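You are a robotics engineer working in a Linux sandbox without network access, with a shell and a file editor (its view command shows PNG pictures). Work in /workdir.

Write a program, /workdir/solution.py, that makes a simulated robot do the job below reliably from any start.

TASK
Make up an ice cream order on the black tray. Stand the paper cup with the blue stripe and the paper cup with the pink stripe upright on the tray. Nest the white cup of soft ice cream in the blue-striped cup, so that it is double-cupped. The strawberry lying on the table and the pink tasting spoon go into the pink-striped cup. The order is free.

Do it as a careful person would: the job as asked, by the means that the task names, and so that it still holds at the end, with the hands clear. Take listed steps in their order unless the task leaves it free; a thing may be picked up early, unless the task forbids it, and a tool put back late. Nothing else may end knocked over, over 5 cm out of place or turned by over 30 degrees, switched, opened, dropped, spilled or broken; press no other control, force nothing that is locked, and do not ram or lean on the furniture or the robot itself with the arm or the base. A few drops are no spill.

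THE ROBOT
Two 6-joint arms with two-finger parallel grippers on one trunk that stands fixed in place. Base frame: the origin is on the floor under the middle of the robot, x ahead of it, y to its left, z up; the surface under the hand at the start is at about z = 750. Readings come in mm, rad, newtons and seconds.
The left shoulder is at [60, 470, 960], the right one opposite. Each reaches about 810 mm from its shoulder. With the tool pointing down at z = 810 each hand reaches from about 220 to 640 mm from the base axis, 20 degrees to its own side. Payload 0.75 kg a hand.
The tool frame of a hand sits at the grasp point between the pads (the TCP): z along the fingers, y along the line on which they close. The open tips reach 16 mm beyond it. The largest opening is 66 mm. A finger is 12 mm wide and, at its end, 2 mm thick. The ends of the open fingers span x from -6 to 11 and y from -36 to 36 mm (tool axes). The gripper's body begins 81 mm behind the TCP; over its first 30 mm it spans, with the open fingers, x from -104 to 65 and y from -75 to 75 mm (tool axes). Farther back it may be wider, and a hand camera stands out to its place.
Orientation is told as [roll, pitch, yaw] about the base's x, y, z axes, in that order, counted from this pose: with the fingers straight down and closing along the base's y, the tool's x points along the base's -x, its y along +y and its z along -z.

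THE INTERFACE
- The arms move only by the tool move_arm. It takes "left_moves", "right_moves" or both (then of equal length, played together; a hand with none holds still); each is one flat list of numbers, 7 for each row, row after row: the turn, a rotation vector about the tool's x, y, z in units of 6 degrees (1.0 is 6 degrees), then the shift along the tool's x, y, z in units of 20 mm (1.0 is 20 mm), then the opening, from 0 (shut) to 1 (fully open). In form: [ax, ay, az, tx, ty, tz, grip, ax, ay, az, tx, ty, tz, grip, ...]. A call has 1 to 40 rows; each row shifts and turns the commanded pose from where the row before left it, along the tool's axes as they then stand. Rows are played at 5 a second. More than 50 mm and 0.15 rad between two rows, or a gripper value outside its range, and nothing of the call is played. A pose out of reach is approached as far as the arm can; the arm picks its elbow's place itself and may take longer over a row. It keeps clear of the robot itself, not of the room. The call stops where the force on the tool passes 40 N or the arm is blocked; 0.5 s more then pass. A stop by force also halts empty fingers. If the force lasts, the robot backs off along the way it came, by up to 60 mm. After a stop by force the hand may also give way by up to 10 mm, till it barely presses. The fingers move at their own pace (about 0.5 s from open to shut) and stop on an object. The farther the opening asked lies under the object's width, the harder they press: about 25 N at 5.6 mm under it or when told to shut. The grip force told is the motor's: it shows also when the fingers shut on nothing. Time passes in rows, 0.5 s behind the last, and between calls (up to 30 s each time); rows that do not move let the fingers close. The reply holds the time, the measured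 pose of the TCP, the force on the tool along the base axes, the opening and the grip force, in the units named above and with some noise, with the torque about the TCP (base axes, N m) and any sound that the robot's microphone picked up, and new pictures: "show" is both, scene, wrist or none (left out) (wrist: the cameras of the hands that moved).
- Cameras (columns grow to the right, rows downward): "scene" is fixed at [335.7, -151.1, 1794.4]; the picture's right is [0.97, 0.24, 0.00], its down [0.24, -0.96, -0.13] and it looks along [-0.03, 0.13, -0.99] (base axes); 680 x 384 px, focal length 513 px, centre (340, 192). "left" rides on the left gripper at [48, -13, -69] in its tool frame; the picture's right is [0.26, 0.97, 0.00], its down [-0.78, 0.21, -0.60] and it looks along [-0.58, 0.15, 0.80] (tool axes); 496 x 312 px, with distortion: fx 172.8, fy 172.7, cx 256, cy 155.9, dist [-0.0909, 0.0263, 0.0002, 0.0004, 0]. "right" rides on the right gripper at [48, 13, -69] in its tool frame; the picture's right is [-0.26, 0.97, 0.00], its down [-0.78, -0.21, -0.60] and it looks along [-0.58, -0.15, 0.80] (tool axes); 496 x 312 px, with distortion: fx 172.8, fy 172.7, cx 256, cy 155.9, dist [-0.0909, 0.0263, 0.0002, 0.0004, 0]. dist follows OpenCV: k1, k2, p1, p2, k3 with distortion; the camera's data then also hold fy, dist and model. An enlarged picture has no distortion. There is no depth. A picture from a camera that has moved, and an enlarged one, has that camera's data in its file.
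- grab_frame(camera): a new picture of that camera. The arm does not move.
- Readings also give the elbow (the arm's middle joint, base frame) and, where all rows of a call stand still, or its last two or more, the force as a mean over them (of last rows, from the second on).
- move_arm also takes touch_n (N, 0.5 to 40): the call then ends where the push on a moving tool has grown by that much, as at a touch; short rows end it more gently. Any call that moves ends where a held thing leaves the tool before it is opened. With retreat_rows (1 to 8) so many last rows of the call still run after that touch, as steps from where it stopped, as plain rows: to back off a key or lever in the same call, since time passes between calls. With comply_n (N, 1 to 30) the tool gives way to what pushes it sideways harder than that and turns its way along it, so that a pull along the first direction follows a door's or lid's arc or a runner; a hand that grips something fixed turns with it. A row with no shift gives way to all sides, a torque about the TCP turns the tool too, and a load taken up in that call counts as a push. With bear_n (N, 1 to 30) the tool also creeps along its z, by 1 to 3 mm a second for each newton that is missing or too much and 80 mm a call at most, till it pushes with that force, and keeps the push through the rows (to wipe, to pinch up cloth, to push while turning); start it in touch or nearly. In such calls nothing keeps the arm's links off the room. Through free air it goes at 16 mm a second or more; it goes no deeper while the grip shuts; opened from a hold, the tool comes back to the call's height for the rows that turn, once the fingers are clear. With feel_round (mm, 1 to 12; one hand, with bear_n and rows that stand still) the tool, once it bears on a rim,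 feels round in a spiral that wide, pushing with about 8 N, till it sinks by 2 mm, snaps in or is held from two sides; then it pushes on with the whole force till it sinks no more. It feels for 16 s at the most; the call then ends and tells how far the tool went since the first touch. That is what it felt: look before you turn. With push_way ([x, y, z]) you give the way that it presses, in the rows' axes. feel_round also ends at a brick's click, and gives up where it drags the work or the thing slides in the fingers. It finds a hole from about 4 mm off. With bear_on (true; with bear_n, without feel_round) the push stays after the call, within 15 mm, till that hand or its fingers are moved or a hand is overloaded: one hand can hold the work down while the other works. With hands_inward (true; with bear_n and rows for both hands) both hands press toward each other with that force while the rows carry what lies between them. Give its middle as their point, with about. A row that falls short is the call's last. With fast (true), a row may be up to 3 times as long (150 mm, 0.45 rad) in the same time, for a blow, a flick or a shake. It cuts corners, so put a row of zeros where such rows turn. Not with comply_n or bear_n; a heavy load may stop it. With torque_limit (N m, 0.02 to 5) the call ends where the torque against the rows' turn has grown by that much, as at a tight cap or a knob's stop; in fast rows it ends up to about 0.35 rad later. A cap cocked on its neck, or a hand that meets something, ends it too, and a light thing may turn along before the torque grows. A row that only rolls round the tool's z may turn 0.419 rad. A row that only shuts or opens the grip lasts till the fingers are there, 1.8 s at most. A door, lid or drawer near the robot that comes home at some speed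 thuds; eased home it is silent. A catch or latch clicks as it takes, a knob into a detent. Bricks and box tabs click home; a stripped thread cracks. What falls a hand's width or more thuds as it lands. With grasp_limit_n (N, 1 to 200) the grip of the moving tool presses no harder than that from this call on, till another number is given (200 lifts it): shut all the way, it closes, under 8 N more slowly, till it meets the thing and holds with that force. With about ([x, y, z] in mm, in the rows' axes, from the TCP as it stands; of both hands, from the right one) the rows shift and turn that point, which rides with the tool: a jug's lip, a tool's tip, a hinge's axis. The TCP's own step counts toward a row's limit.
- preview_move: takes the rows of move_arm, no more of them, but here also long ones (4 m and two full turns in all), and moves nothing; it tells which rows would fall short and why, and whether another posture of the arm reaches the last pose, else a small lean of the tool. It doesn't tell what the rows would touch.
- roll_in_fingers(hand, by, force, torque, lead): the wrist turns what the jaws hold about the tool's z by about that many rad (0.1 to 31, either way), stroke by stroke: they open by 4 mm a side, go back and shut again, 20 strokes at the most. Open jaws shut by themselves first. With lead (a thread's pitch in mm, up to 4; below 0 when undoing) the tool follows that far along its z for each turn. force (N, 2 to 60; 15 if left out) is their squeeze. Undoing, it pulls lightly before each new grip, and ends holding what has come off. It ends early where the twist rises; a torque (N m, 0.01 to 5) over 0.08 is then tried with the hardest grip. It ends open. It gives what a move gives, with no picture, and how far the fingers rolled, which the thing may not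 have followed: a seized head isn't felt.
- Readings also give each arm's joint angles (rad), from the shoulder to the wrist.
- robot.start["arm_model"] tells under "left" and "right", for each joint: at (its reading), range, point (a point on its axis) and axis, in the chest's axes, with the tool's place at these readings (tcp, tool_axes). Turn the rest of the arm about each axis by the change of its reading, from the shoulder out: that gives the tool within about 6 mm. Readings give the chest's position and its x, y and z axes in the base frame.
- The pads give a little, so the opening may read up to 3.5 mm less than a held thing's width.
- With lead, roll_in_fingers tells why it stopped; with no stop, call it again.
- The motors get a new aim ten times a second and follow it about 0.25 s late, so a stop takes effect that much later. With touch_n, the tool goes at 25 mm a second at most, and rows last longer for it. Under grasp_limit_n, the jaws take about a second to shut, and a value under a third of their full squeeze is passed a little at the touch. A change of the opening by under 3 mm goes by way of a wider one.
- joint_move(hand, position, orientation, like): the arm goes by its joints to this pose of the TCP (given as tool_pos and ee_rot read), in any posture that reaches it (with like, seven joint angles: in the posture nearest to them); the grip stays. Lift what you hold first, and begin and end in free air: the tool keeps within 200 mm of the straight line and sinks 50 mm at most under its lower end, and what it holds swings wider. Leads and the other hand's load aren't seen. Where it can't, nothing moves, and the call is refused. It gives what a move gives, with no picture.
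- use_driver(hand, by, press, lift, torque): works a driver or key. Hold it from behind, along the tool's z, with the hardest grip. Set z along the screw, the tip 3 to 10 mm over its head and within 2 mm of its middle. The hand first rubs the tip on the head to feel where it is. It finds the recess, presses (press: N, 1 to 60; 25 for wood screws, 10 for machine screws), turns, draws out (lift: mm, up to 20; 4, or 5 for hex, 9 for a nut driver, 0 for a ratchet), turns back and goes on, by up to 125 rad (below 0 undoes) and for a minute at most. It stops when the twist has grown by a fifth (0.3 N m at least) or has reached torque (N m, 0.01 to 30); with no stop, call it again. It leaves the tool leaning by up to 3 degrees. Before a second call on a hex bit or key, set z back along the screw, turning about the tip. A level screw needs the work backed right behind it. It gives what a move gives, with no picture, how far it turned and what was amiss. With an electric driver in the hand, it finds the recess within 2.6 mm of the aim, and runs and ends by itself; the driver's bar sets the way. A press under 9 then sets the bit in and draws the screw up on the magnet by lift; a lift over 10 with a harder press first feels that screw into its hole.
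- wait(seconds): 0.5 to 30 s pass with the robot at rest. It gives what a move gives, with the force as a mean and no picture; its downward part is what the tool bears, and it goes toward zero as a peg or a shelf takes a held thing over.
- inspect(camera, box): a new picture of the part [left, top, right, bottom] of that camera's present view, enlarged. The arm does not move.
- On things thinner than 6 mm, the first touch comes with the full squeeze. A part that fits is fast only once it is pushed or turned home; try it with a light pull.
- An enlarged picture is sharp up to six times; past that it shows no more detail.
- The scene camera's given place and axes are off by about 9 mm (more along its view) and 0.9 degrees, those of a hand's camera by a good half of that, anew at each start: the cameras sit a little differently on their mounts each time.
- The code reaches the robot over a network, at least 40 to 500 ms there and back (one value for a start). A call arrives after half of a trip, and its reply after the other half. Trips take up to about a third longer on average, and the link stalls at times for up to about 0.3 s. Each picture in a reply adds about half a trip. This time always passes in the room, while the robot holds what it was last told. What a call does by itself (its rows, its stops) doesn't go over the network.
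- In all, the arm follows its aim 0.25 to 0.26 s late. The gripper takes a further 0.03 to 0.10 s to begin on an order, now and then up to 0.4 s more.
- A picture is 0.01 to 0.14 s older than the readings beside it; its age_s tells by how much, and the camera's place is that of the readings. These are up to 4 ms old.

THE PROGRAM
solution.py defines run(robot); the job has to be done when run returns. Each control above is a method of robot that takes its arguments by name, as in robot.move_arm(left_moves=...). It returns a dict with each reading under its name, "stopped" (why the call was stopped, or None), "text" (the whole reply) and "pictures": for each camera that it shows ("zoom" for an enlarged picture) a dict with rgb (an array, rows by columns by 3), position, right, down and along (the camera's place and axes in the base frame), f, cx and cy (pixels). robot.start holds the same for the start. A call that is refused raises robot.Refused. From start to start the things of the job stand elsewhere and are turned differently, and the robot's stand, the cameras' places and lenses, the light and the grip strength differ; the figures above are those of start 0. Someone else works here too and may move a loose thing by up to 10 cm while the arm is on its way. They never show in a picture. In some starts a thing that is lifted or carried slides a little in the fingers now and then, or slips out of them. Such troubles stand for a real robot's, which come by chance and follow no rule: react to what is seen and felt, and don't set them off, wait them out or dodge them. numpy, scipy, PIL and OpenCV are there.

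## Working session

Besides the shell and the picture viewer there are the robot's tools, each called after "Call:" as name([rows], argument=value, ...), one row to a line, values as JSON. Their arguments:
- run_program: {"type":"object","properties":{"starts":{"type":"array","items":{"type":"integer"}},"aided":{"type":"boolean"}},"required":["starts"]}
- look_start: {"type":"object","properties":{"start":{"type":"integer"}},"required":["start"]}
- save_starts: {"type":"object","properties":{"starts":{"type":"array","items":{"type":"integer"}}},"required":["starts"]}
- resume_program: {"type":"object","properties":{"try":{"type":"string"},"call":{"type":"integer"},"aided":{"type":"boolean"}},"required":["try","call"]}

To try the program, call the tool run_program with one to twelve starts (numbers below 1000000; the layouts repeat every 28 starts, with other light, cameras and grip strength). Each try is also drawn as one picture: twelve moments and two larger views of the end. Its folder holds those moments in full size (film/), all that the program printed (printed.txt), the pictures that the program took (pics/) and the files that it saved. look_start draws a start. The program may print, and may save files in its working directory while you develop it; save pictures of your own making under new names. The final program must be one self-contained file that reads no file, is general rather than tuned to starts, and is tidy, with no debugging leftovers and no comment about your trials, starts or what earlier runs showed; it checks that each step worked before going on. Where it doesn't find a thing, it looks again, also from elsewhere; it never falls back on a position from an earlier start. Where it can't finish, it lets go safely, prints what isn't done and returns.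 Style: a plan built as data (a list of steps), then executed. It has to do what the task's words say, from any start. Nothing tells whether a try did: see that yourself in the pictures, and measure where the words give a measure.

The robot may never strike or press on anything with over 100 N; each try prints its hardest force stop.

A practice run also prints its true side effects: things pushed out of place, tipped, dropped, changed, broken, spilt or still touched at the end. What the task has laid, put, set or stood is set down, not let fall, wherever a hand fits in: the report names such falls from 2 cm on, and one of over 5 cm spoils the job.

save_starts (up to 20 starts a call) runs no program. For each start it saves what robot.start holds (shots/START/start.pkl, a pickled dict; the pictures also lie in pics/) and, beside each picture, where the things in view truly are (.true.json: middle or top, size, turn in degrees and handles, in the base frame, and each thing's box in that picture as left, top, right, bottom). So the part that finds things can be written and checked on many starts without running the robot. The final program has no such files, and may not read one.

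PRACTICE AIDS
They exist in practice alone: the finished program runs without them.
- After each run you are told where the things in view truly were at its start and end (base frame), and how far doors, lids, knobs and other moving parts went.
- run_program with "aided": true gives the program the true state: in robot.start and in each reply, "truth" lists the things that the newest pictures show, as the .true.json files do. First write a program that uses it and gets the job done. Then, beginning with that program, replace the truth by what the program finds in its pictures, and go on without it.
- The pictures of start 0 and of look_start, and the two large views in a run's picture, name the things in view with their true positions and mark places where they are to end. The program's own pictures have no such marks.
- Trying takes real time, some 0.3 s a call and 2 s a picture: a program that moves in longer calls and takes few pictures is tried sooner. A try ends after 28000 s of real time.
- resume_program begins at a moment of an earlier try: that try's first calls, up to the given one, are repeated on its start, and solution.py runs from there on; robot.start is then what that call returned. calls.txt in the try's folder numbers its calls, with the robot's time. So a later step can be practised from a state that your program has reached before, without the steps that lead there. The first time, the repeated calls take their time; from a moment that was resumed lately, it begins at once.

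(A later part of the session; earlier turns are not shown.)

```bash
cd /workdir; ls; wc -l src/*; cat src/a_cam.py src/b_level.py src/c_mount.py src/d_kin.py
```

```text
data.py
ex1.py
ex2.py
ex3.py
ex4.py
ex5.py
exlib.py
fing.py
fing2.py
lib0.py
load.py
logged.py
mont.py
pics
pr.sh
reg.py
runs
shots
solution.py
src
start0
state.py
t.py
w
   64 src/a_cam.py
   77 src/b_level.py
   47 src/c_mount.py
   45 src/d_kin.py
  166 src/e_arm.py
  185 src/f_see.py
  584 total
import numpy as np
import cv2
from scipy import ndimage
from scipy.optimize import least_squares
from scipy.spatial.transform import Rotation

TABLE = 750.0


def turn(rotvec):
    return Rotation.from_rotvec(rotvec).as_matrix()


class View:
    """A picture with its camera. The columns of `axes` are right, down and along."""

    def __init__(self, picture):
        self.rgb = np.ascontiguousarray(picture["rgb"], np.uint8)
        self.place = np.array(picture["position"], float)
        u, _, vt = np.linalg.svd(np.column_stack([picture[k] for k in ("right", "down", "along")]))
        self.axes = u @ vt
        self.matrix = np.array([[picture["f"], 0, picture["cx"] - 0.5],
                                [0, picture.get("fy", picture["f"]), picture["cy"] - 0.5], [0, 0, 1.0]])
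        self.dist = np.array(picture.get("dist", np.zeros(5)), float)
        self.usable = np.ones(self.rgb.shape[:2], np.uint8)

    def pixels_of_local(self, local):
        depth = np.maximum(local[..., 2], 1e-3)
        x, y = np.clip(local[..., 0] / depth, -3, 3), np.clip(local[..., 1] / depth, -3, 3)
        k1, k2, p1, p2, k3 = self.dist
        r = x * x + y * y
        s = 1 + r * (k1 + r * (k2 + r * k3))
        x, y = x * s + 2 * p1 * x * y + p2 * (r + 2 * x * x), y * s + p1 * (r + 2 * y * y) + 2 * p2 * x * y
        return np.stack([x * self.matrix[0, 0] + self.matrix[0, 2], y * self.matrix[1, 1] + self.matrix[1, 2]], -1)

    def pixels(self, points):
        return self.pixels_of_local((np.asarray(points, float) - self.place) @ self.axes)

    def local_rays(self, pixels):
        flat = cv2.undistortPointsIter(np.asarray(pixels, float).reshape(-1, 1, 2), self.matrix, self.dist, None, None,
                                       (cv2.TERM_CRITERIA_COUNT, 30, 0)).reshape(-1, 2)
        return np.column_stack([flat, np.ones(len(flat))])

    def on_plane(self, pixels, z):
        rays = self.local_rays(pixels) @ self.axes.T
        return self.place + rays * ((z - self.place[2]) / np.minimum(rays[:, 2], -1e-3))[:, None]

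    def sample(self, image, points):
        """The image's values at a 2-D array of points, and which of them it really shows."""
        uv = self.pixels(points).astype(np.float32)
        seen = cv2.remap(self.usable, uv[..., 0], uv[..., 1], cv2.INTER_NEAREST) > 0
        return cv2.remap(image, uv[..., 0], uv[..., 1], cv2.INTER_LINEAR, borderMode=cv2.BORDER_REPLICATE), seen

    def grain(self, points):
        """Millimetres of a level surface that one pixel spans at these points, the longer way."""
        offset = points - self.place
        distance = np.linalg.norm(offset, axis=-1)
        along = np.maximum(offset @ self.axes[:, 2], 1e-3)
        return along / self.matrix[0, 0] * distance / np.maximum(-offset[..., 2], 1e-3)


def level_grid(low, high, z, step=1.0):
    x, y = np.meshgrid(np.arange(low[0], high[0], step), np.arange(low[1], high[1], step))
    return np.stack([x, y, np.full_like(x, z)], -1)
STRIPE_PITCH = 40.4


def brightness(view):
    return np.log(view.rgb.astype(np.float32).mean(2) + 15)


def stripe_marks(view, middle, reach):
    """Pixels on the middle lines of the cloth's dark stripes, which run roughly along y."""
    grid = level_grid(middle - reach, middle + reach, TABLE)
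    image, seen = view.sample(brightness(view), grid)
    seen = cv2.erode((seen & (view.grain(grid) < 5)).astype(np.uint8), np.ones((9, 27), np.uint8)) > 0
    image = cv2.blur(cv2.morphologyEx(image, cv2.MORPH_OPEN, np.ones((9, 1), np.uint8)), (1, 7))
    wide_only = cv2.morphologyEx(image, cv2.MORPH_CLOSE, np.ones((1, 5), np.uint8))
    flank = cv2.blur(image, (5, 1))
    left, right = np.roll(flank, 10, 1), np.roll(flank, -10, 1)
    depth = np.minimum(left, right) - wide_only
    ridge = cv2.GaussianBlur(image, (0, 0), 6, sigmaY=0.1) - cv2.GaussianBlur(image, (0, 0), 3, sigmaY=0.1)
    before, after = np.roll(ridge, 1, 1), np.roll(ridge, -1, 1)
    found = seen & (ridge > before) & (ridge >= after) & (depth > 0.12) & (np.abs(left - right) < depth)
    found &= ridge > 0.7 * cv2.dilate(ridge * seen, np.ones((1, 51), np.uint8))
    rows, cols = np.nonzero(found)
    spacing = np.clip(3 * view.grain(grid[rows, cols]), 3, 12).astype(int)
    rows, cols = rows[rows % spacing == 0], cols[rows % spacing == 0]
    a, b, c = before[rows, cols], ridge[rows, cols], after[rows, cols]
    points = grid[rows, cols]
    points[:, 0] += 0.5 * (a - c) / (a - 2 * b + c)
    return view.pixels(points)


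def level_by_stripes(view, middle, reach, turn_doubt, height_doubt):
    """Corrects the view's axes and height so that the cloth's stripes come out parallel and evenly spaced.
    Returns the stripes' x offset, or None (and changes nothing) where too few stripes are seen."""
    marks = stripe_marks(view, middle, reach)
    if len(marks) < 60:
        return None
    rays, next_u, next_v = (view.local_rays(marks + d) @ view.axes.T for d in ((0, 0), (1, 0), (0, 1)))
    height = view.place[2] - TABLE

    def across(rays, rotations, rises):
        turned = rays @ np.swapaxes(rotations, -1, -2)
        return view.place[0] + turned[..., 0] * (height + rises) / np.maximum(-turned[..., 2], 0.02)

    def wrap(x):
        return (x + STRIPE_PITCH / 2) % STRIPE_PITCH - STRIPE_PITCH / 2

    here = across(rays, np.eye(3), 0)
    per_pixel = np.hypot(across(next_u, np.eye(3), 0) - here, across(next_v, np.eye(3), 0) - here)
    near = np.argsort(per_pixel)[:int(0.6 * len(marks))]
    near = near[::max(1, len(near) // 250)]
    steps = np.linspace(-2, 2, 9)
    guesses = np.stack(np.meshgrid(steps, steps, steps, steps[::2]), -1).reshape(-1, 4)
    doubt = np.array([turn_doubt] * 3 + [height_doubt])
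    scaled = guesses * doubt
    waves = np.exp(2j * np.pi / STRIPE_PITCH * across(rays[near], turn(scaled[:, :3]), scaled[:, 3:])).mean(1)

    def misfit(x, chosen):
        off = wrap(across(rays[chosen], turn(x[:3] * turn_doubt), x[3] * height_doubt) - x[4])
        return np.concatenate([off / (0.5 * per_pixel[chosen] + 0.2), 2 * x[:4]])

    best = None
    for k in [len(guesses) // 2, *np.argsort(0.004 * (guesses ** 2).sum(1) - np.abs(waves))[:3]]:
        x = np.append(guesses[k], np.angle(waves[k]) * STRIPE_PITCH / (2 * np.pi))
        for chosen, width in ((near, 2), (slice(None), 2), (slice(None), 1)):
            fit = least_squares(misfit, x, args=(chosen,), loss="cauchy", f_scale=width, max_nfev=25,
                                bounds=([-3.5] * 4 + [-np.inf], [3.5] * 4 + [np.inf]))
            x = fit.x
        if best is None or fit.cost < best.cost:
            best = fit
    good = np.abs(best.fun[:-4]) < 2
    spread = np.sqrt(np.diag(np.linalg.inv(best.jac.T @ best.jac))[:4]) * doubt
    view.quality = (good.sum(), len(good), np.degrees(spread[:3]).round(2), spread[3].round(2))
    if good.sum() < 50 or good.mean() < 0.7 or np.abs(best.x[:4]).max() > 3.4:
        return None
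    view.axes = turn(best.x[:3] * turn_doubt) @ view.axes
    view.place = view.place + [0, 0, best.x[3] * height_doubt]
    return wrap(best.x[4])
# One finger's outline as the hand camera sees it (tool axes; y counts outward from the jaw's opening).
FINGER_OUTLINE = np.array([[-18.5, 4.5, -31.5], [-2.2, 0.2, 16.4], [7.5, 0.6, 16.4], [12.8, 12.1, -9.5]])


def read_at(image, pixels):
    return ndimage.map_coordinates(image, [pixels[..., 1], pixels[..., 0]], order=1, mode="nearest")


def fit_mount(view, image, place, axes, opening):
    """The hand camera's true place and axes in the tool frame, from the outline of the open fingers in
    `image`. `place` and `axes` are the nominal ones."""
    points, tangents, signs = [], [], []
    for sign in (-1, 1):
        corners = (FINGER_OUTLINE + [0, opening / 2, 0]) * [1, sign, 1]
        for a, b, count, skip in zip(corners, corners[1:], (16, 4, 12), (0.06, 0.25, 0.06)):
            points += list(a + np.linspace(skip, 1 - skip, count)[:, None] * (b - a))
            tangents += [(b - a) / np.linalg.norm(b - a)] * count
            signs += [[sign]] * count
    points, tangents, signs = np.array(points), np.array(tangents), np.array(signs)

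    def outline(place, axes):
        at = view.pixels_of_local((points - place) @ axes)
        way = view.pixels_of_local((points + 0.1 * tangents - place) @ axes) - at
        return at, way[..., ::-1] * [1, -1] * signs / np.linalg.norm(way, axis=-1, keepdims=True)

    image = cv2.GaussianBlur(np.minimum(image, 110).astype(np.float32), (0, 0), 0.7)
    soft = np.log(cv2.GaussianBlur(image, (0, 0), 1.5) + 1)
    sideways = np.arange(-10, 10.1)
    shifts = np.stack(np.meshgrid(sideways, sideways, np.arange(-24, 28, 2)), -1).reshape(-1, 3) @ axes.T
    at, outward = outline(place + shifts[:, None], axes)
    contrast = np.clip(read_at(soft, at + 3 * outward) - read_at(soft, at - 3 * outward), -0.5, 0.5)
    x = np.append(shifts[contrast.mean(1).argmax()], np.zeros(3))
    for width in (7, 5, 3):
        at, outward = outline(place + x[:3], turn(x[3:] / 150) @ axes)
        steps = np.arange(-width, width + 0.01, 0.25)
        slope = ndimage.gaussian_filter1d(read_at(image, at[:, None] + steps[:, None] * outward[:, None]), 2, order=1)
        peak = slope.argmax(1)
        clear = (peak > 0) & (peak < len(steps) - 1) & (slope.max(1) > 0.7)
        edge = at + steps[peak][:, None] * outward

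        def misfit(x):
            off = ((outline(place + x[:3], turn(x[3:] / 150) @ axes)[0] - edge) * outward).sum(1)
            return np.append(off[clear] / 0.6, x[3:])

        fit = least_squares(misfit, x, loss="soft_l1")
        x = fit.x
    return place + x[:3], turn(x[3:] / 150) @ axes, (np.abs(fit.fun[:-3]) < 1.5).sum() / len(points)
SIGN = {"left": -1.0, "right": 1.0}
SHOULDER = {"left": np.array([60.0, 470, 960]), "right": np.array([60.0, -470, 960])}
UPPER_ARM, UPPER_ARM_BEND, FOREARM, HAND = 305.9, 0.1974, 300.0, 200.0
TIP = 16.4
POINTING_DOWN = np.diag([-1.0, 1, -1])


def about_z(angle):
    return turn(np.multiply.outer(angle, [0, 0, 1.0]))


def about_y(angle):
    return turn(np.multiply.outer(angle, [0, 1.0, 0]))


def tool_axes(heading, tilt, spin=0.0):
    """Tool axes with the fingers leaning `tilt` from straight down toward `heading`, spun about themselves."""
    return about_z(heading) @ about_y(-np.asarray(tilt)) @ about_z(spin) @ POINTING_DOWN


def forward(side, q):
    """TCP and tool axes for joint angles (..., 6)."""
    q, s = np.asarray(q, float), SIGN[side]
    base = about_z(s * q[..., 0])
    forearm = base @ about_y(q[..., 1] + q[..., 2])
    axes = forearm @ about_z(s * q[..., 3]) @ about_y(q[..., 4]) @ about_z(s * q[..., 5])
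    upper = base @ about_y(q[..., 1] + UPPER_ARM_BEND)
    return SHOULDER[side] + UPPER_ARM * upper[..., 2] + FOREARM * forearm[..., 2] + HAND * axes[..., 2], axes


def inverse(side, tcp, axes):
    """Joint angles for tool poses (elbow up, wrist bent forward); NaN where out of reach."""
    s = SIGN[side]
    wrist = tcp - HAND * axes[..., 2] - SHOULDER[side]
    span = np.linalg.norm(wrist, axis=-1)
    near = np.clip(span, 20, UPPER_ARM + FOREARM - 0.01)
    heading = np.arctan2(wrist[..., 1], wrist[..., 0])
    line = np.arccos(wrist[..., 2] / span)
    upper = line - np.arccos((UPPER_ARM ** 2 + near ** 2 - FOREARM ** 2) / (2 * UPPER_ARM * near))
    fore = line + np.arccos((FOREARM ** 2 + near ** 2 - UPPER_ARM ** 2) / (2 * FOREARM * near))
    m = np.swapaxes(about_z(heading) @ about_y(fore), -1, -2) @ axes
    q = np.stack([s * heading, upper - UPPER_ARM_BEND, fore - upper + UPPER_ARM_BEND,
                  s * np.arctan2(m[..., 1, 2], m[..., 0, 2]), np.arccos(np.clip(m[..., 2, 2], -1, 1)),
                  s * np.arctan2(m[..., 2, 1], -m[..., 2, 0])], -1)
    return np.where((span == near)[..., None], q, np.nan)
```

```bash
cd /workdir; cat src/e_arm.py src/f_see.py
```

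```text
class Trouble(Exception):
    """A step did not go as planned."""


def angle_between(a, b):
    return Rotation.from_matrix(np.swapaxes(a, -1, -2) @ b).magnitude()


def finger_points(opening, backs):
    """Corners of both fingers' cross-sections at these distances behind the tips, in the tool frame."""
    return np.array([[[2.6 + edge * min(4.8 + 0.385 * back, 30), sign * (opening / 2 + face), TIP - back]
                      for back in backs for edge in (-1, 1) for face in (0.085 * back, min(2 + 0.39 * back, 24))]
                     for sign in (-1, 1)])


class Arm:
    """One arm. Poses given to it and told by it are true ones: the joints' hidden offsets are learnt from
    the hand camera, and their friction from how far each joint trails its command."""

    def __init__(self, robot, side):
        self.robot, self.side = robot, side
        self.read(robot.start)
        self.command = self.read_pose
        self.grip = 1.0
        self.offsets, self.shift = np.zeros(6), np.zeros(3)
        self.sightings = []
        self.lead = np.array([[-2.5, -28, -13, -3, -5, -2], [2.5, 3, 4, 3, 4, 2]]) / 1000.0
        self.push = np.zeros(6)
        view = View(robot.start["pictures"][side])
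        tcp, axes = self.read_pose
        self.nominal_mount = self.mount = (view.place - tcp) @ axes, axes.T @ view.axes
        self.open_fingers = view.rgb.mean(2)

    def read(self, reply):
        axes = Rotation.from_euler("xyz", reply[self.side + "_ee_rot"]).as_matrix() @ POINTING_DOWN
        self.read_pose = np.array(reply[self.side + "_tool_pos"], float), axes
        self.read_q = inverse(self.side, *self.read_pose)
        self.opening = float(reply[self.side + "_opening"])
        self.reply = reply

    @property
    def q(self):
        return self.read_q + self.offsets

    @property
    def pose(self):
        tcp, axes = forward(self.side, self.q)
        return tcp + self.shift, axes

    def joints(self, tcp, axes):
        return inverse(self.side, tcp - self.shift, axes)

    def jump(self, tcp, axes):
        """Goes to a pose by the joints, which also makes the commanded pose known."""
        q = self.joints(tcp, axes) - self.offsets
        self.command, self.push = forward(self.side, q), np.zeros(6)
        angles = Rotation.from_matrix(self.command[1] @ POINTING_DOWN).as_euler("xyz")
        self.read(self.robot.joint_move(hand=self.side, position=self.command[0].tolist(), orientation=angles.tolist(),
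                                        like=np.insert(q, 2, 0).tolist()))

    def play(self, commands, **options):
        """Sends the arm through commanded poses, in as many rows and calls as that takes."""
        rows = []
        for tcp, axes in commands:
            start, start_axes = self.command
            spin = Rotation.from_matrix(start_axes.T @ axes).as_rotvec()
            count = int(max(np.linalg.norm(tcp - start) / 48, np.linalg.norm(spin) / 0.145)) + 1
            for k in range(count):
                shift = (tcp - start) @ start_axes @ turn(spin * k / count) / count
                rows.append([*np.degrees(spin / count) / 6, *shift / 20, self.grip])
            self.command = tcp, axes
        for k in range(0, len(rows), 40):
            self.read(self.robot.move_arm(**{self.side + "_moves": np.ravel(rows[k:k + 40]).tolist()}, **options))
            if self.reply["stopped"] or "out of reach" in self.reply["text"]:
                self.command, self.push = self.read_pose, np.zeros(6)
                raise Trouble(f"the {self.side} arm stopped short: {self.reply['stopped'] or 'out of reach'}")

    def follow(self, path, learn=True):
        """Plays a path of true joint angles, one row each, leading every joint by its friction."""
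        commands, before, travel = [], self.q, np.zeros(6)
        for q in path:
            step, before = q - before, q
            travel = np.where(step * travel < 0, step, travel + step)
            share = np.clip((np.abs(travel) - 0.001) / 0.004, 0, 1)
            self.push += share * (np.where(travel > 0, self.lead[1], self.lead[0]) - self.push)
            commands.append(forward(self.side, q - self.offsets + self.push))
        start = self.read_q
        self.play(commands)
        if learn:
            trailing = path[-1] - self.offsets + self.push - self.read_q
            for j in np.nonzero((np.abs(travel) > 0.01) & (np.abs(self.read_q - start) > 0.008))[0]:
                way = int(travel[j] > 0)
                self.lead[way, j] += 0.5 * np.clip(trailing[j] - self.lead[way, j], -0.01, 0.01)

    def line(self, tcp, axes=None, step=8.0, learn=True):
        start, start_axes = self.pose
        axes = start_axes if axes is None else axes
        spin = Rotation.from_matrix(axes @ start_axes.T).as_rotvec()
        count = int(max(np.linalg.norm(tcp - start) / step, np.linalg.norm(spin) / 0.1)) + 1
        share = np.arange(1, count + 1)[:, None] / count
        path = self.joints(start + share * (tcp - start), turn(share * spin) @ start_axes)
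        if np.isnan(path).any():
            raise Trouble(f"the {self.side} arm can't reach {np.round(tcp)}")
        self.follow(path, learn)

    def settle(self, tcp, axes, tolerance=1.0, tries=6):
        """Nudges the joints until the TCP is on the spot. Returns the distance left."""
        goal = self.joints(tcp, axes)
        for _ in range(tries):
            if np.linalg.norm(tcp - self.pose[0]) < tolerance:
                break
            miss = goal - self.q
            held = inverse(self.side, *self.command) - self.read_q
            breakaway = 0.7 * np.where(miss > 0, self.lead[1], self.lead[0])
            held = np.where(miss > 0, np.maximum(held, breakaway), np.minimum(held, breakaway)) * (np.abs(miss) > 0.0015) \
                + held * (np.abs(miss) <= 0.0015)
            self.push = np.clip(held, -0.06, 0.06)
            self.play([forward(self.side, goal - self.offsets + self.push)])
        return np.linalg.norm(tcp - self.pose[0])

    def fingers(self, opening, force=None, rows=3):
        self.grip = float(np.clip(opening / 66.0, 0, 1))
        self.play([self.command] * rows, **({"grasp_limit_n": force} if force else {}))

    def look(self, stripe_offset):
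        """A picture from the hand camera with its true pose; it also improves the joints' offsets."""
        self.play([self.command], show="wrist")
        view = View(self.reply["pictures"][self.side])
        if self.opening > 65 and len(self.sightings) < 2:
            self.open_fingers = np.maximum(self.open_fingers, view.rgb.mean(2))
            place, axes, share = fit_mount(view, self.open_fingers, *self.nominal_mount, 66.0)
            self.mount = place, axes
            print(self.side, "mount", place, share)
        for finger in finger_points(self.opening, np.arange(0, 80, 6)):
            outline = view.pixels_of_local((finger - self.mount[0]) @ self.mount[1])
            cv2.fillConvexPoly(view.usable, cv2.convexHull(np.round(outline).astype(np.int32)), 0)
        view.usable = cv2.erode(view.usable, np.ones((7, 7), np.uint8))
        tcp, axes = self.pose
        view.place, view.axes = tcp + axes @ self.mount[0], axes @ self.mount[1]
        doubt = (0.02, 3) if len(self.sightings) > 1 else (0.05, 7)
        seen = level_by_stripes(view, view.place[:2], 400, *doubt)
        if seen is not None:
            view.place[0] += (stripe_offset - seen + STRIPE_PITCH / 2) % STRIPE_PITCH - STRIPE_PITCH / 2
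            self.sightings.append((self.read_q, view.place, view.axes))
            self.calibrate()
            view.place = self.pose[0] + view.axes @ self.mount[1].T @ self.mount[0]
            print(self.side, "look: corr", self.pose[0] - tcp, np.degrees(angle_between(axes, self.pose[1])).round(2), "offs", np.degrees(self.offsets), self.shift, view.quality[:2])
        else:
            print(self.side, "look: no stripes", getattr(view, "quality", None))
        return view

    def calibrate(self):
        q, places, cameras = (np.array(column) for column in zip(*self.sightings))
        axes = cameras @ self.mount[1].T
        tcps = places - axes @ self.mount[0]
        weights = np.append(np.ones(len(q) - 1), 3)[:, None]

        def misfit(x):
            tcp, model = forward(self.side, q + x[:6])
            off = np.column_stack([(tcp - tcps)[:, ::2] + x[6:], Rotation.from_matrix(
                model @ np.swapaxes(axes, 1, 2)).as_rotvec() / 0.005])
            return np.concatenate([(off * weights).ravel(), x / [0.008, 0.01, 0.01, 0.05, 0.05, 0.05, 5, 2]])

        x = least_squares(misfit, np.append(self.offsets, self.shift[::2]), loss="soft_l1", f_scale=2, x_scale="jac").x
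        self.offsets = x[:6]
        self.shift[::2] += (tcps[-1] - self.pose[0])[::2]
CUP_HEIGHT, FOOT_RADIUS, WALL_SLOPE, RIM_RADIUS, BEAD = 72.2, 24.2, 0.15, 35.2, 1.2


def circle(radius, z, angles):
    return np.stack(np.broadcast_arrays(radius * np.cos(angles), radius * np.sin(angles), z), -1)


class Edges:
    """A view's edges at one blur, for matching outlines against them."""

    def __init__(self, view, blur):
        self.view, self.blur = view, blur
        image = cv2.GaussianBlur(brightness(view), (0, 0), blur)
        slope = np.dstack([cv2.Sobel(image, -1, 1, 0), cv2.Sobel(image, -1, 0, 1)]) * blur / 8
        self.field = slope / np.sqrt((slope ** 2).sum(2, keepdims=True) + 0.02 ** 2)

    def match(self, lines):
        """How well the edges follow each of N outlines. Each line is (corners of shape (N, M, 3), kind): an
        "edge" of either sense, a bright "ridge", or the border of something "dark" on its left."""
        total = length_in_all = length_seen = 0
        for corners, kind in lines:
            uv = self.view.pixels(corners).astype(np.float32)
            way, middle = np.diff(uv, axis=1), (uv[:, 1:] + uv[:, :-1]) / 2
            length = np.linalg.norm(way, axis=-1) + 1e-6
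            left = way[..., ::-1] * np.float32([1, -1]) / length[..., None]
            if kind == "ridge":
                distance = np.linalg.norm(corners[:, :1] - self.view.place, axis=-1, keepdims=True)
                half = np.hypot(BEAD * self.view.matrix[0, 0] / distance, self.blur + 0.3).astype(np.float32)
                right_side, left_side = ((self.at(middle + s * half * left) * left).sum(-1) for s in (-1, 1))
                agreement = 0.7 * right_side * np.abs(right_side) - 0.3 * left_side * np.abs(left_side)
            else:
                edge = self.at(middle)
                across = (edge * left).sum(-1)
                agreement = -across * np.abs(across) if kind == "dark" else 2 * across ** 2 - (edge ** 2).sum(-1)
            seen = length * cv2.remap(self.view.usable, middle, None, cv2.INTER_NEAREST)
            total = total + (agreement * seen).sum(1)
            length_in_all, length_seen = length_in_all + length.sum(1), length_seen + seen.sum(1)
        return total / np.maximum(length_seen, 0.75 * length_in_all)

    def at(self, pixels):
        return cv2.remap(self.field, pixels, None, cv2.INTER_LINEAR)


def cup_outline(view, feet, count, filled=False):
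    """The lines that upright cups standing at `feet` (N, 3) show to a view."""
    feet = feet[:, None]
    offset = view.place - feet
    facing, away = np.arctan2(offset[..., 1], offset[..., 0]), np.linalg.norm(offset[..., :2], axis=-1)
    side = np.arccos(np.minimum((FOOT_RADIUS + WALL_SLOPE * offset[..., 2]) / away, 1))
    steep = (offset[..., 2] - CUP_HEIGHT) / away
    arc = np.clip(np.pi / 2 + (0.8 if filled else 8) * steep, np.pi / 2, np.pi)
    heights = np.linspace(0, 0.85 * CUP_HEIGHT, count // 4 + 1) * np.minimum(side, 1)
    return [(feet + circle(RIM_RADIUS, CUP_HEIGHT, facing + arc * np.linspace(-1, 1, count + 1)), "ridge"),
            (feet + circle(FOOT_RADIUS, 0.0, facing + side * np.linspace(-1, 1, count // 4 + 1)), "edge"),
            *((feet + circle(FOOT_RADIUS + WALL_SLOPE * heights, heights, facing + s * side), "edge") for s in (-1, 1))]


def climb(score, start, steps, rounds=3):
    """The best parameters near `start` on ever finer grids, and their score."""
    grid = np.stack(np.meshgrid(*[np.arange(-3, 4) * step if step else [0] for step in steps]), -1).reshape(-1, len(steps))
    for k in range(rounds):
        scores = score(start + grid / 2.5 ** k)
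        start = start + grid[scores.argmax()] / 2.5 ** k
    return start, scores.max()


def tints(view):
    """Per pixel, how much redder than green and how much bluer than green it is than the grey cloth."""
    image = np.log(cv2.GaussianBlur(view.rgb.astype(np.float32), (0, 0), 0.6) + 12)
    tint = image[..., ::2] - image[..., 1:2]
    light = cv2.GaussianBlur(view.rgb.max(2), (0, 0), 1.5)
    cloth = level_grid((200, -650), (850, 650), TABLE, 6.0)
    values, seen = view.sample(np.dstack([tint, light.astype(np.float32)]), cloth)
    seen &= (values[..., 2] > 70) & (values[..., 2] < 245)
    weights = view.grain(cloth)[seen] ** -2.0
    chosen = np.searchsorted(np.cumsum(weights), np.linspace(0, 0.999, 1000) * weights.sum())
    return tint - (np.median(values[seen][chosen, :2], axis=0) if seen.any() else 0)


def share_of(view, image, points):
    """For each row of points (N, M, 3), the image's mean over those that the view shows."""
    values, seen = view.sample(image, points)
    return (values * seen).sum(1) / np.maximum(seen.sum(1), 0.6 * points.shape[1])


SWIRL = np.vstack([circle(radius, z, np.linspace(0, 2 * np.pi, count, endpoint=False))
                   for radius, z, count in ((25, 77, 10), (16, 85, 6), (6, 93, 3))])


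def find_cups(view, middle, reach, z, filled):
    """Upright cups, empty or full of ice cream, that stand at height z within `reach` of `middle`:
    (foot, score) pairs, the best first."""
    tint = tints(view)
    cream = np.clip((-tint[..., 1] - 0.06) / 0.06, 0, 1) * (tint[..., 0] < 0.19) * (view.rgb.max(2) > 80)
    cream = cream.astype(np.float32)
    grain = np.linalg.norm(np.append(middle, z + CUP_HEIGHT) - view.place) / view.matrix[0, 0]
    step = max(3.0, 1.5 * grain)
    grid = level_grid(middle - reach, middle + reach, z, step)
    coarse, fine = Edges(view, np.clip(0.55 * step / grain, 0.8, 2.5)), Edges(view, 0.9)

    def score(edges, feet, count):
        creamy = share_of(view, cream, feet[:, None] + SWIRL)
        outline = edges.match(cup_outline(view, feet, count, filled)) - 0.002 * (feet[:, 2] - z) ** 2
        return (outline + 0.25) * np.minimum(creamy / 0.7, 1) if filled else outline - np.maximum(creamy - 0.4, 0)

    scores = np.array([score(coarse, row, 20) for row in grid])
    peaks = np.argwhere((scores == ndimage.maximum_filter(scores, int(30 / step))) & (scores > 0.15))
    found = [climb(lambda feet: score(fine, feet, 64), grid[peak], [step / 2, step / 2, 0.8 * (grain < 1.5)])
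             for peak in sorted(map(tuple, peaks), key=lambda peak: -scores[peak])[:10]]
    found.sort(key=lambda cup: -cup[1])
    return [cup for k, cup in enumerate(found) if all(np.linalg.norm(cup[0] - other[0]) > 60 for other in found[:k])]


# Outlines in the things' own frames: x runs from the strawberry's tip to its stalk, and along the spoon to its bowl.
AROUND = np.linspace(0, 2 * np.pi, 24, endpoint=False)
BERRY = np.vstack([circle(radius, along, AROUND)[:, [2, 0, 1]] * [1, 1, 0.9] for along, radius in (
    (11, 8), (9, 12.5), (5, 16), (0, 17), (-8, 14.5), (-16, 9.5), (-22, 5), (-25, 1))]) @ about_y(-0.3).T
SPOON = np.vstack([circle(1, 0, AROUND) * [16.5, 12.5, 0] + [37.5, 0, 1], [[-54, -4.5, 0], [-54, 4.5, 0]]])
SHAPES = {"strawberry": (BERRY, 15.0, 1.8), "spoon": (SPOON, 3.0, 2.5)}


def colour_mask(view, name):
    red, blue = np.moveaxis(tints(view), -1, 0)
    if name == "strawberry":
        return (red > 0.6) & (blue < 0.25 * red) & (blue > -0.3 * red) & (view.usable > 0)
    return (red > 0.17) & (blue > 0.2 * red) & (blue < 0.9 * red) & (view.rgb[..., 0] > 90) & (view.usable > 0)


def find_shapes(view, name, floor=TABLE):
    """Patches of the strawberry's or the spoon's colour, fitted with its outline as if it lay on the floor:
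    (middle, yaw, misfit) triples, the best first. A misfit under 1 is a whole, clear sighting."""
    model, height, tolerance = SHAPES[name]
    mask = cv2.morphologyEx(colour_mask(view, name).astype(np.uint8), cv2.MORPH_CLOSE, np.ones((3, 3), np.uint8))
    found = []
    for contour in cv2.findContours(mask, cv2.RETR_EXTERNAL, cv2.CHAIN_APPROX_SIMPLE)[0]:
        pixels = cv2.convexHull(contour)[:, 0]
        middle = view.on_plane(pixels.mean(0), floor + height)[0]
        distance = np.linalg.norm(middle - view.place)
        grain = distance / view.matrix[0, 0]
        if not (in_workspace(middle) and 100 < cv2.contourArea(contour) * grain ** 2 < 6000):
            continue
        sight = (middle - view.place) / distance
        ways = circle(1, 0, AROUND)[:, :2] @ np.linalg.svd(sight[None])[2][1:]

        def extent(rays):
            return (distance * (rays @ ways.T) / (rays @ sight)[:, None]).max(0)

        seen = extent(view.local_rays(pixels) @ view.axes.T)

        def misfit(x):
            body = model @ about_z(x[2]).T + [x[0], x[1], middle[2]]
            return np.append(extent(body - view.place) + x[3] * grain - seen, x[3])

        fit = min((least_squares(misfit, [*middle[:2], yaw, 0], max_nfev=20) for yaw in AROUND[::4]), key=lambda f: f.cost)
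        found.append((np.append(fit.x[:2], middle[2]), fit.x[2], fit.fun.std() / np.hypot(tolerance, 0.4 * grain)))
    return sorted(found, key=lambda shape: shape[2])


def in_workspace(point):
    return 150 < point[0] < 850 and abs(point[1]) < 650


TRAY_SIZE, TRAY_RIM, TRAY_FLOOR = np.array([125.0, 80.0]), TABLE + 15, TABLE + 4


def find_tray(view):
    """The tray as (middle, yaw of its long side, score)."""
    grid = level_grid((200, -450), (950, 450), TRAY_RIM, 5.0)
    image, seen = view.sample(cv2.GaussianBlur(brightness(view), (0, 0), 0.8), grid)
    dark = np.clip((np.percentile(image[seen], 65) - image - 0.3) / 0.2, -1, 1) * seen
    around = level_grid((-175, -175), (176, 176), 0, 5.0)
    yaws, responses = np.radians(np.arange(0, 180, 6)), []
    for yaw in yaws:
        beyond = (np.abs(around @ about_z(yaw))[..., :2] - TRAY_SIZE).max(-1)
        inner, outer = (beyond < 0) & (beyond > -25), (beyond > 0) & (beyond < 25)
        responses.append(cv2.filter2D(dark, -1, (inner / inner.sum() - outer / outer.sum()).astype(np.float32)))
    k, *peak = np.unravel_index(np.argmax(responses), np.shape(responses))
    angles = np.linspace(0, 2 * np.pi, 65)
    rim = circle(1 / np.linalg.norm([np.cos(angles), np.sin(angles)], 14, axis=0), 0, angles) * [*TRAY_SIZE, 0]
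    pose = np.append(grid[tuple(peak)][:2], yaws[k])
    for blur, step in ((2.0, 3.0), (1.0, 1.0)):
        edges = Edges(view, blur)
        pose, score = climb(lambda x: edges.match([(rim @ np.swapaxes(about_z(x[:, 2]), 1, 2) + np.insert(
            x[:, None, :2], 2, TRAY_RIM, -1), "dark")]), pose, [step, step, step / 120], 2)
    return np.append(pose[:2], TRAY_FLOOR), pose[2], score
```

```bash
cd /workdir; cat exlib.py ex5.py logged.py load.py data.py pr.sh mont.py; cat t.py
```

```text
rad=np.radians
class X:
    def __init__(s,robot):
        s.robot=robot; s.R=Arm(robot,'right'); s.L=Arm(robot,'left'); s.views=[]
        s.L.jump(np.array([300.,500,1050]),tool_axes(0,0)); print(s.L.reply['text'][:600])
        s.R.jump(np.array([300.,-500,1050]),tool_axes(0,0))
        r=robot.grab_frame(camera='scene'); s.T={t['name']:t for t in r['truth'] if 'spoon' not in t['name']}; s.T['spoon']=truth(r,'tasting spoon')
        s.sv=View(r['pictures']['scene']); s.ph=level_by_stripes(s.sv,np.array([500.,0]),np.array([350,600]),0.015,10)
    def zoom(s,P,mm):
        sv=s.sv; u,v=sv.pixels(P); d=(P-sv.place)@sv.axes[:,2]; k=mm*sv.matrix[0,0]/d
        k=min(k,1); u=np.clip(u,340*k,680-340*k); v=np.clip(v,192*k,384-192*k)
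        return s.robot.inspect(camera='scene',box=[int(u-340*k),int(v-192*k),int(u+340*k),int(v+192*k)])
    def go(s,a,p,R,step=25,tol=1.0,tries=6,learn=True):
        p=np.array(p,float); n=len(s.robot.log); a.line(p,R,step,learn); e=a.pose[0]-p; a.settle(p,R,tol,tries)
        print(a.side,'to',p,'first',e,'then',a.pose[0]-p,'calls',len(s.robot.log)-n,'F',a.reply[a.side+'_contact_force'],'op',a.opening,'lead',(a.lead*1000).round().astype(int).tolist())
    def look(s,a):
        v=a.look(s.ph); s.views.append(dict(view=dict(v.__dict__),truth=a.reply.get('truth'),name=f'{len(s.robot.log)} {a.side}',pose=a.pose,opening=a.opening)); pickle.dump(s.views,open('views.pkl','wb')); return v
    def tell(s,a,name,P=None):
        r=s.zoom(a.pose[0] if P is None else P,0.6)
        for t in r['truth']:
            if any(n in t['name'] for n in name.split(',')): print('   truth',t['name'],t['centre'],'tilt',t['tilt'],'yaw',t['yaw'],t['foot_top_z'],'tcp',a.pose[0],'op',a.opening,a.reply[a.side+'_gripper_force'])
    def foot(s,name): return np.array([*s.T[name]['centre'][:2],750.])
def fit_cup(v,f,filled=False):
    p=f
    for st,bl in ((4,3),(2,1.5),(0.8,0.9)):
        E=Edges(v,bl); p,sc=climb(lambda F:E.match(cup_outline(v,F,64,filled)),p,[st,st,0.6*(st<1)],2)
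    print('  cup fit',p,p-f,round(float(sc),2)); return p
def tr(a,names,note=''):
    print('  ',note,'tcp',a.pose[0],'op',a.opening,a.reply[a.side+'_gripper_force'],'F',a.reply[a.side+'_contact_force'],[(t['name'][:5],t['centre'],t['tilt'],t['yaw']) for t in a.reply['truth'] if any(n in t['name'] for n in names.split(','))])
def resumed(robot,side,offs,shift,mount,ph=None):
    A=Arm(robot,side); A.offsets=rad(offs); A.shift=np.array(shift,float); A.mount=np.array(mount,float),A.mount[1]; A.sightings=[]
    x=X.__new__(X); x.robot=robot; x.views=[]; x.ph=ph
    A.jump(*A.pose); return x,A
def run(robot):
    x,A=resumed(robot,'right',[0.3,0.1,0.1,-0.9,-0.4,2.9],[10.7,0,0.6],[46.6,11,-74.5])
    A.lead=np.array([[-5, -28, -11, -3, -4, -4], [4, 1, 5, 6, 5, 2]])/1000
    w=np.array([362.8,-296,750.3]); b=np.array([302,-111.2,750.3])
    h=rad(65); t=rad(55); R=tool_axes(h,t); f=np.array([np.cos(h),np.sin(h),0])
    def tip(c,s,d): return c+s*f+[0,0,71-d]-R@[2.6,0,TIP]
    D=22
    x.go(A,tip(w,-45,D),R,10,2)
    for u in (-10,-5,0):
        x.go(A,tip(w,u,D),R,5,1,2); tr(A,'white')
    A.fingers(0,6,8); tr(A,'white','closed')
    A.fingers(0,12,4); tr(A,'white','closed')
    for up in (5,10,20,40,90):
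        x.go(A,tip(w,0,D-up),R,5,2,1); tr(A,'white',up)
    A.read(robot.wait(seconds=10)); tr(A,'white')
    x.go(A,tip(b,0,D-90),R,15,1); tr(A,'white,blue')
    for up in (60,45,36,32,29):
        x.go(A,tip(b,0,D-up),R,4,1,1,False); tr(A,'white,blue',up)
    A.fingers(66); tr(A,'white,blue','open')
    A.fingers(66); tr(A,'white,blue','open')
    for u in (-3,-6,-10,-15,-25,-45):
        x.go(A,tip(b,u,D-29),R,2,2,0); tr(A,'white,blue',u)
    A.play([A.command],show='both')
import pickle, time
np.set_printoptions(precision=1, suppress=True, linewidth=200)
class Logged:
    def __init__(s,r):
        s._r=r; s.start=r.start; s.Refused=r.Refused; s.log=[('start',{},r.start)]
    def __getattr__(s,n):
        f=getattr(s._r,n)
        def g(**k):
            rep=f(**k); s.log.append((n,k,rep)); return rep
        return g
    def save(s): pickle.dump(s.log,open('log.pkl','wb'))
def truth(rep,name):
    c=[t for t in rep['truth'] if t['name']==name]
    if name=='tasting spoon': c.sort(key=lambda t:t['centre'][0])
    return c[0] if c else None
_run=run
def run(robot):
    robot=Logged(robot); t=time.time()
    try: _run(robot)
    finally: robot.save(); print('wall',time.time()-t)
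import glob,pickle,json,sys,time
for f in sorted(glob.glob('/workdir/src/[a-y]_*.py')): exec(compile(open(f).read(),f,'exec'))
from mont import mont
np.set_printoptions(precision=1, suppress=True, linewidth=200)
def V(d):
    v=View.__new__(View); v.__dict__=dict(d['view']); return v
def draw(v,im,lines,sc,col=(0,0,255)):
    for c,p in lines:
        for uv in v.pixels(c):
            for q in uv: cv2.circle(im,tuple(((q+.5)*sc*16-8).round().astype(int)),16,col,-1,cv2.LINE_AA,4)
from load import *
out=[]
for run in ('004_start0','004_start1','005_start5'):
    L=pickle.load(open(f'runs/{run}/log.pkl','rb')); S=L[0][2]
    T={}
    for n,k,r in L:
        for t in r.get('truth',[]): T[(t['name'],tuple(np.round(t['centre'][:2],-1)))]=t
    T=list(T.values())
    sv=View(S['pictures']['scene']); ph=level_by_stripes(sv,np.array([500.,0]),np.array([350,600]),0.015,10)
    class Rb: start=S
    for side in ('left','right'):
        A=Arm(Rb,side); reps=[(i,r) for i,(n,k,r) in enumerate(L) if side in r.get('pictures',{}) and side+'_opening' in r]
        op=[np.array(r['pictures'][side]['rgb']).mean(2) for i,r in reps if r[side+'_opening']>65]
        m=fit_mount(View(S['pictures'][side]),np.max(op[:3],0),*A.nominal_mount,66.0); A.mount=m[:2]
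        for i,r in reps:
            A.read(r); v=View(r['pictures'][side]); tcp,axes=A.pose
            v.place,v.axes=tcp+axes@A.mount[0],axes@A.mount[1]
            s=level_by_stripes(v,v.place[:2],400,0.05,7)
            if s is not None:
                v.place[0]+=(ph-s+STRIPE_PITCH/2)%STRIPE_PITCH-STRIPE_PITCH/2
                A.sightings.append((A.read_q,v.place.copy(),v.axes)); A.calibrate(); v.place=A.pose[0]+v.axes@A.mount[1].T@A.mount[0]
            print(run,i,side,s is not None,getattr(v,'quality',None),np.degrees(A.offsets),A.shift)
            out.append(dict(name=f'{run} {i} {side}',view=v.__dict__,truth=T,ok=s is not None,opening=A.opening,mount=A.mount))
pickle.dump(out,open('w/hand.pkl','wb'))
out=[]
for i in range(28):
    S=pickle.load(open(f'shots/{i}/start.pkl','rb')); T=json.load(open(f'shots/{i}/pics/000_scene.true.json'))['things']
    sv=View(S['pictures']['scene']); ph=level_by_stripes(sv,np.array([500.,0]),np.array([350,600]),0.015,10)
    out.append(dict(name=f'scene {i}',view=sv.__dict__,truth=T,ok=ph is not None,phase=ph))
pickle.dump(out,open('w/scene.pkl','wb'))
d=$(ls -d runs/*/ | tail -1); echo $d; sed 's/ lead .*//' $d/printed.txt | grep -v "$1" | cut -c1-${2:-230}
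import sys, numpy as np, cv2
def mont(ims, cols, out, sc=1.0, labels=None):
    ims=[cv2.resize(i,None,fx=sc,fy=sc,interpolation=cv2.INTER_AREA if sc<1 else cv2.INTER_CUBIC) if sc!=1 else i.copy() for i in ims]
    h=max(i.shape[0] for i in ims); w=max(i.shape[1] for i in ims)
    rows=(len(ims)+cols-1)//cols
    M=np.zeros((rows*h,cols*w,3),np.uint8)
    for k,i in enumerate(ims):
        if labels: cv2.putText(i,str(labels[k]),(4,16),cv2.FONT_HERSHEY_SIMPLEX,0.5,(0,255,255),1,cv2.LINE_AA)
        M[k//cols*h:k//cols*h+i.shape[0],k%cols*w:k%cols*w+i.shape[1]]=i
    cv2.imwrite(out,M)
if __name__=='__main__':
    out=sys.argv[1]; cols=int(sys.argv[2]); sc=float(sys.argv[3]); fs=sys.argv[4:]
    mont([cv2.imread(f) for f in fs],cols,out,sc,[f.split('/')[-1][:-4] for f in fs])
from load import *
S=pickle.load(open('w/scene.pkl','rb'))
ims=[];lab=[]
for i in sorted(range(28),key=lambda i:S[i]['view']['place'][0])[::3][:9]:
    v=V(S[i]); g=level_grid((-100,-650),(300,650),835,2.0); a,s=v.sample(v.rgb,g); a=(255*(a/255.)**0.6*s[...,None]).astype(np.uint8); a=a[...,::-1].transpose(1,0,2).copy()
    for x in (0,100,150,200): cv2.line(a,((x+100)//2,0),((x+100)//2,700),(0,255,0))
    ims.append(a); lab.append(str(v.place[[0,2]].astype(int)))
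mont(ims,9,'w/m1.png',1.1,lab)
```

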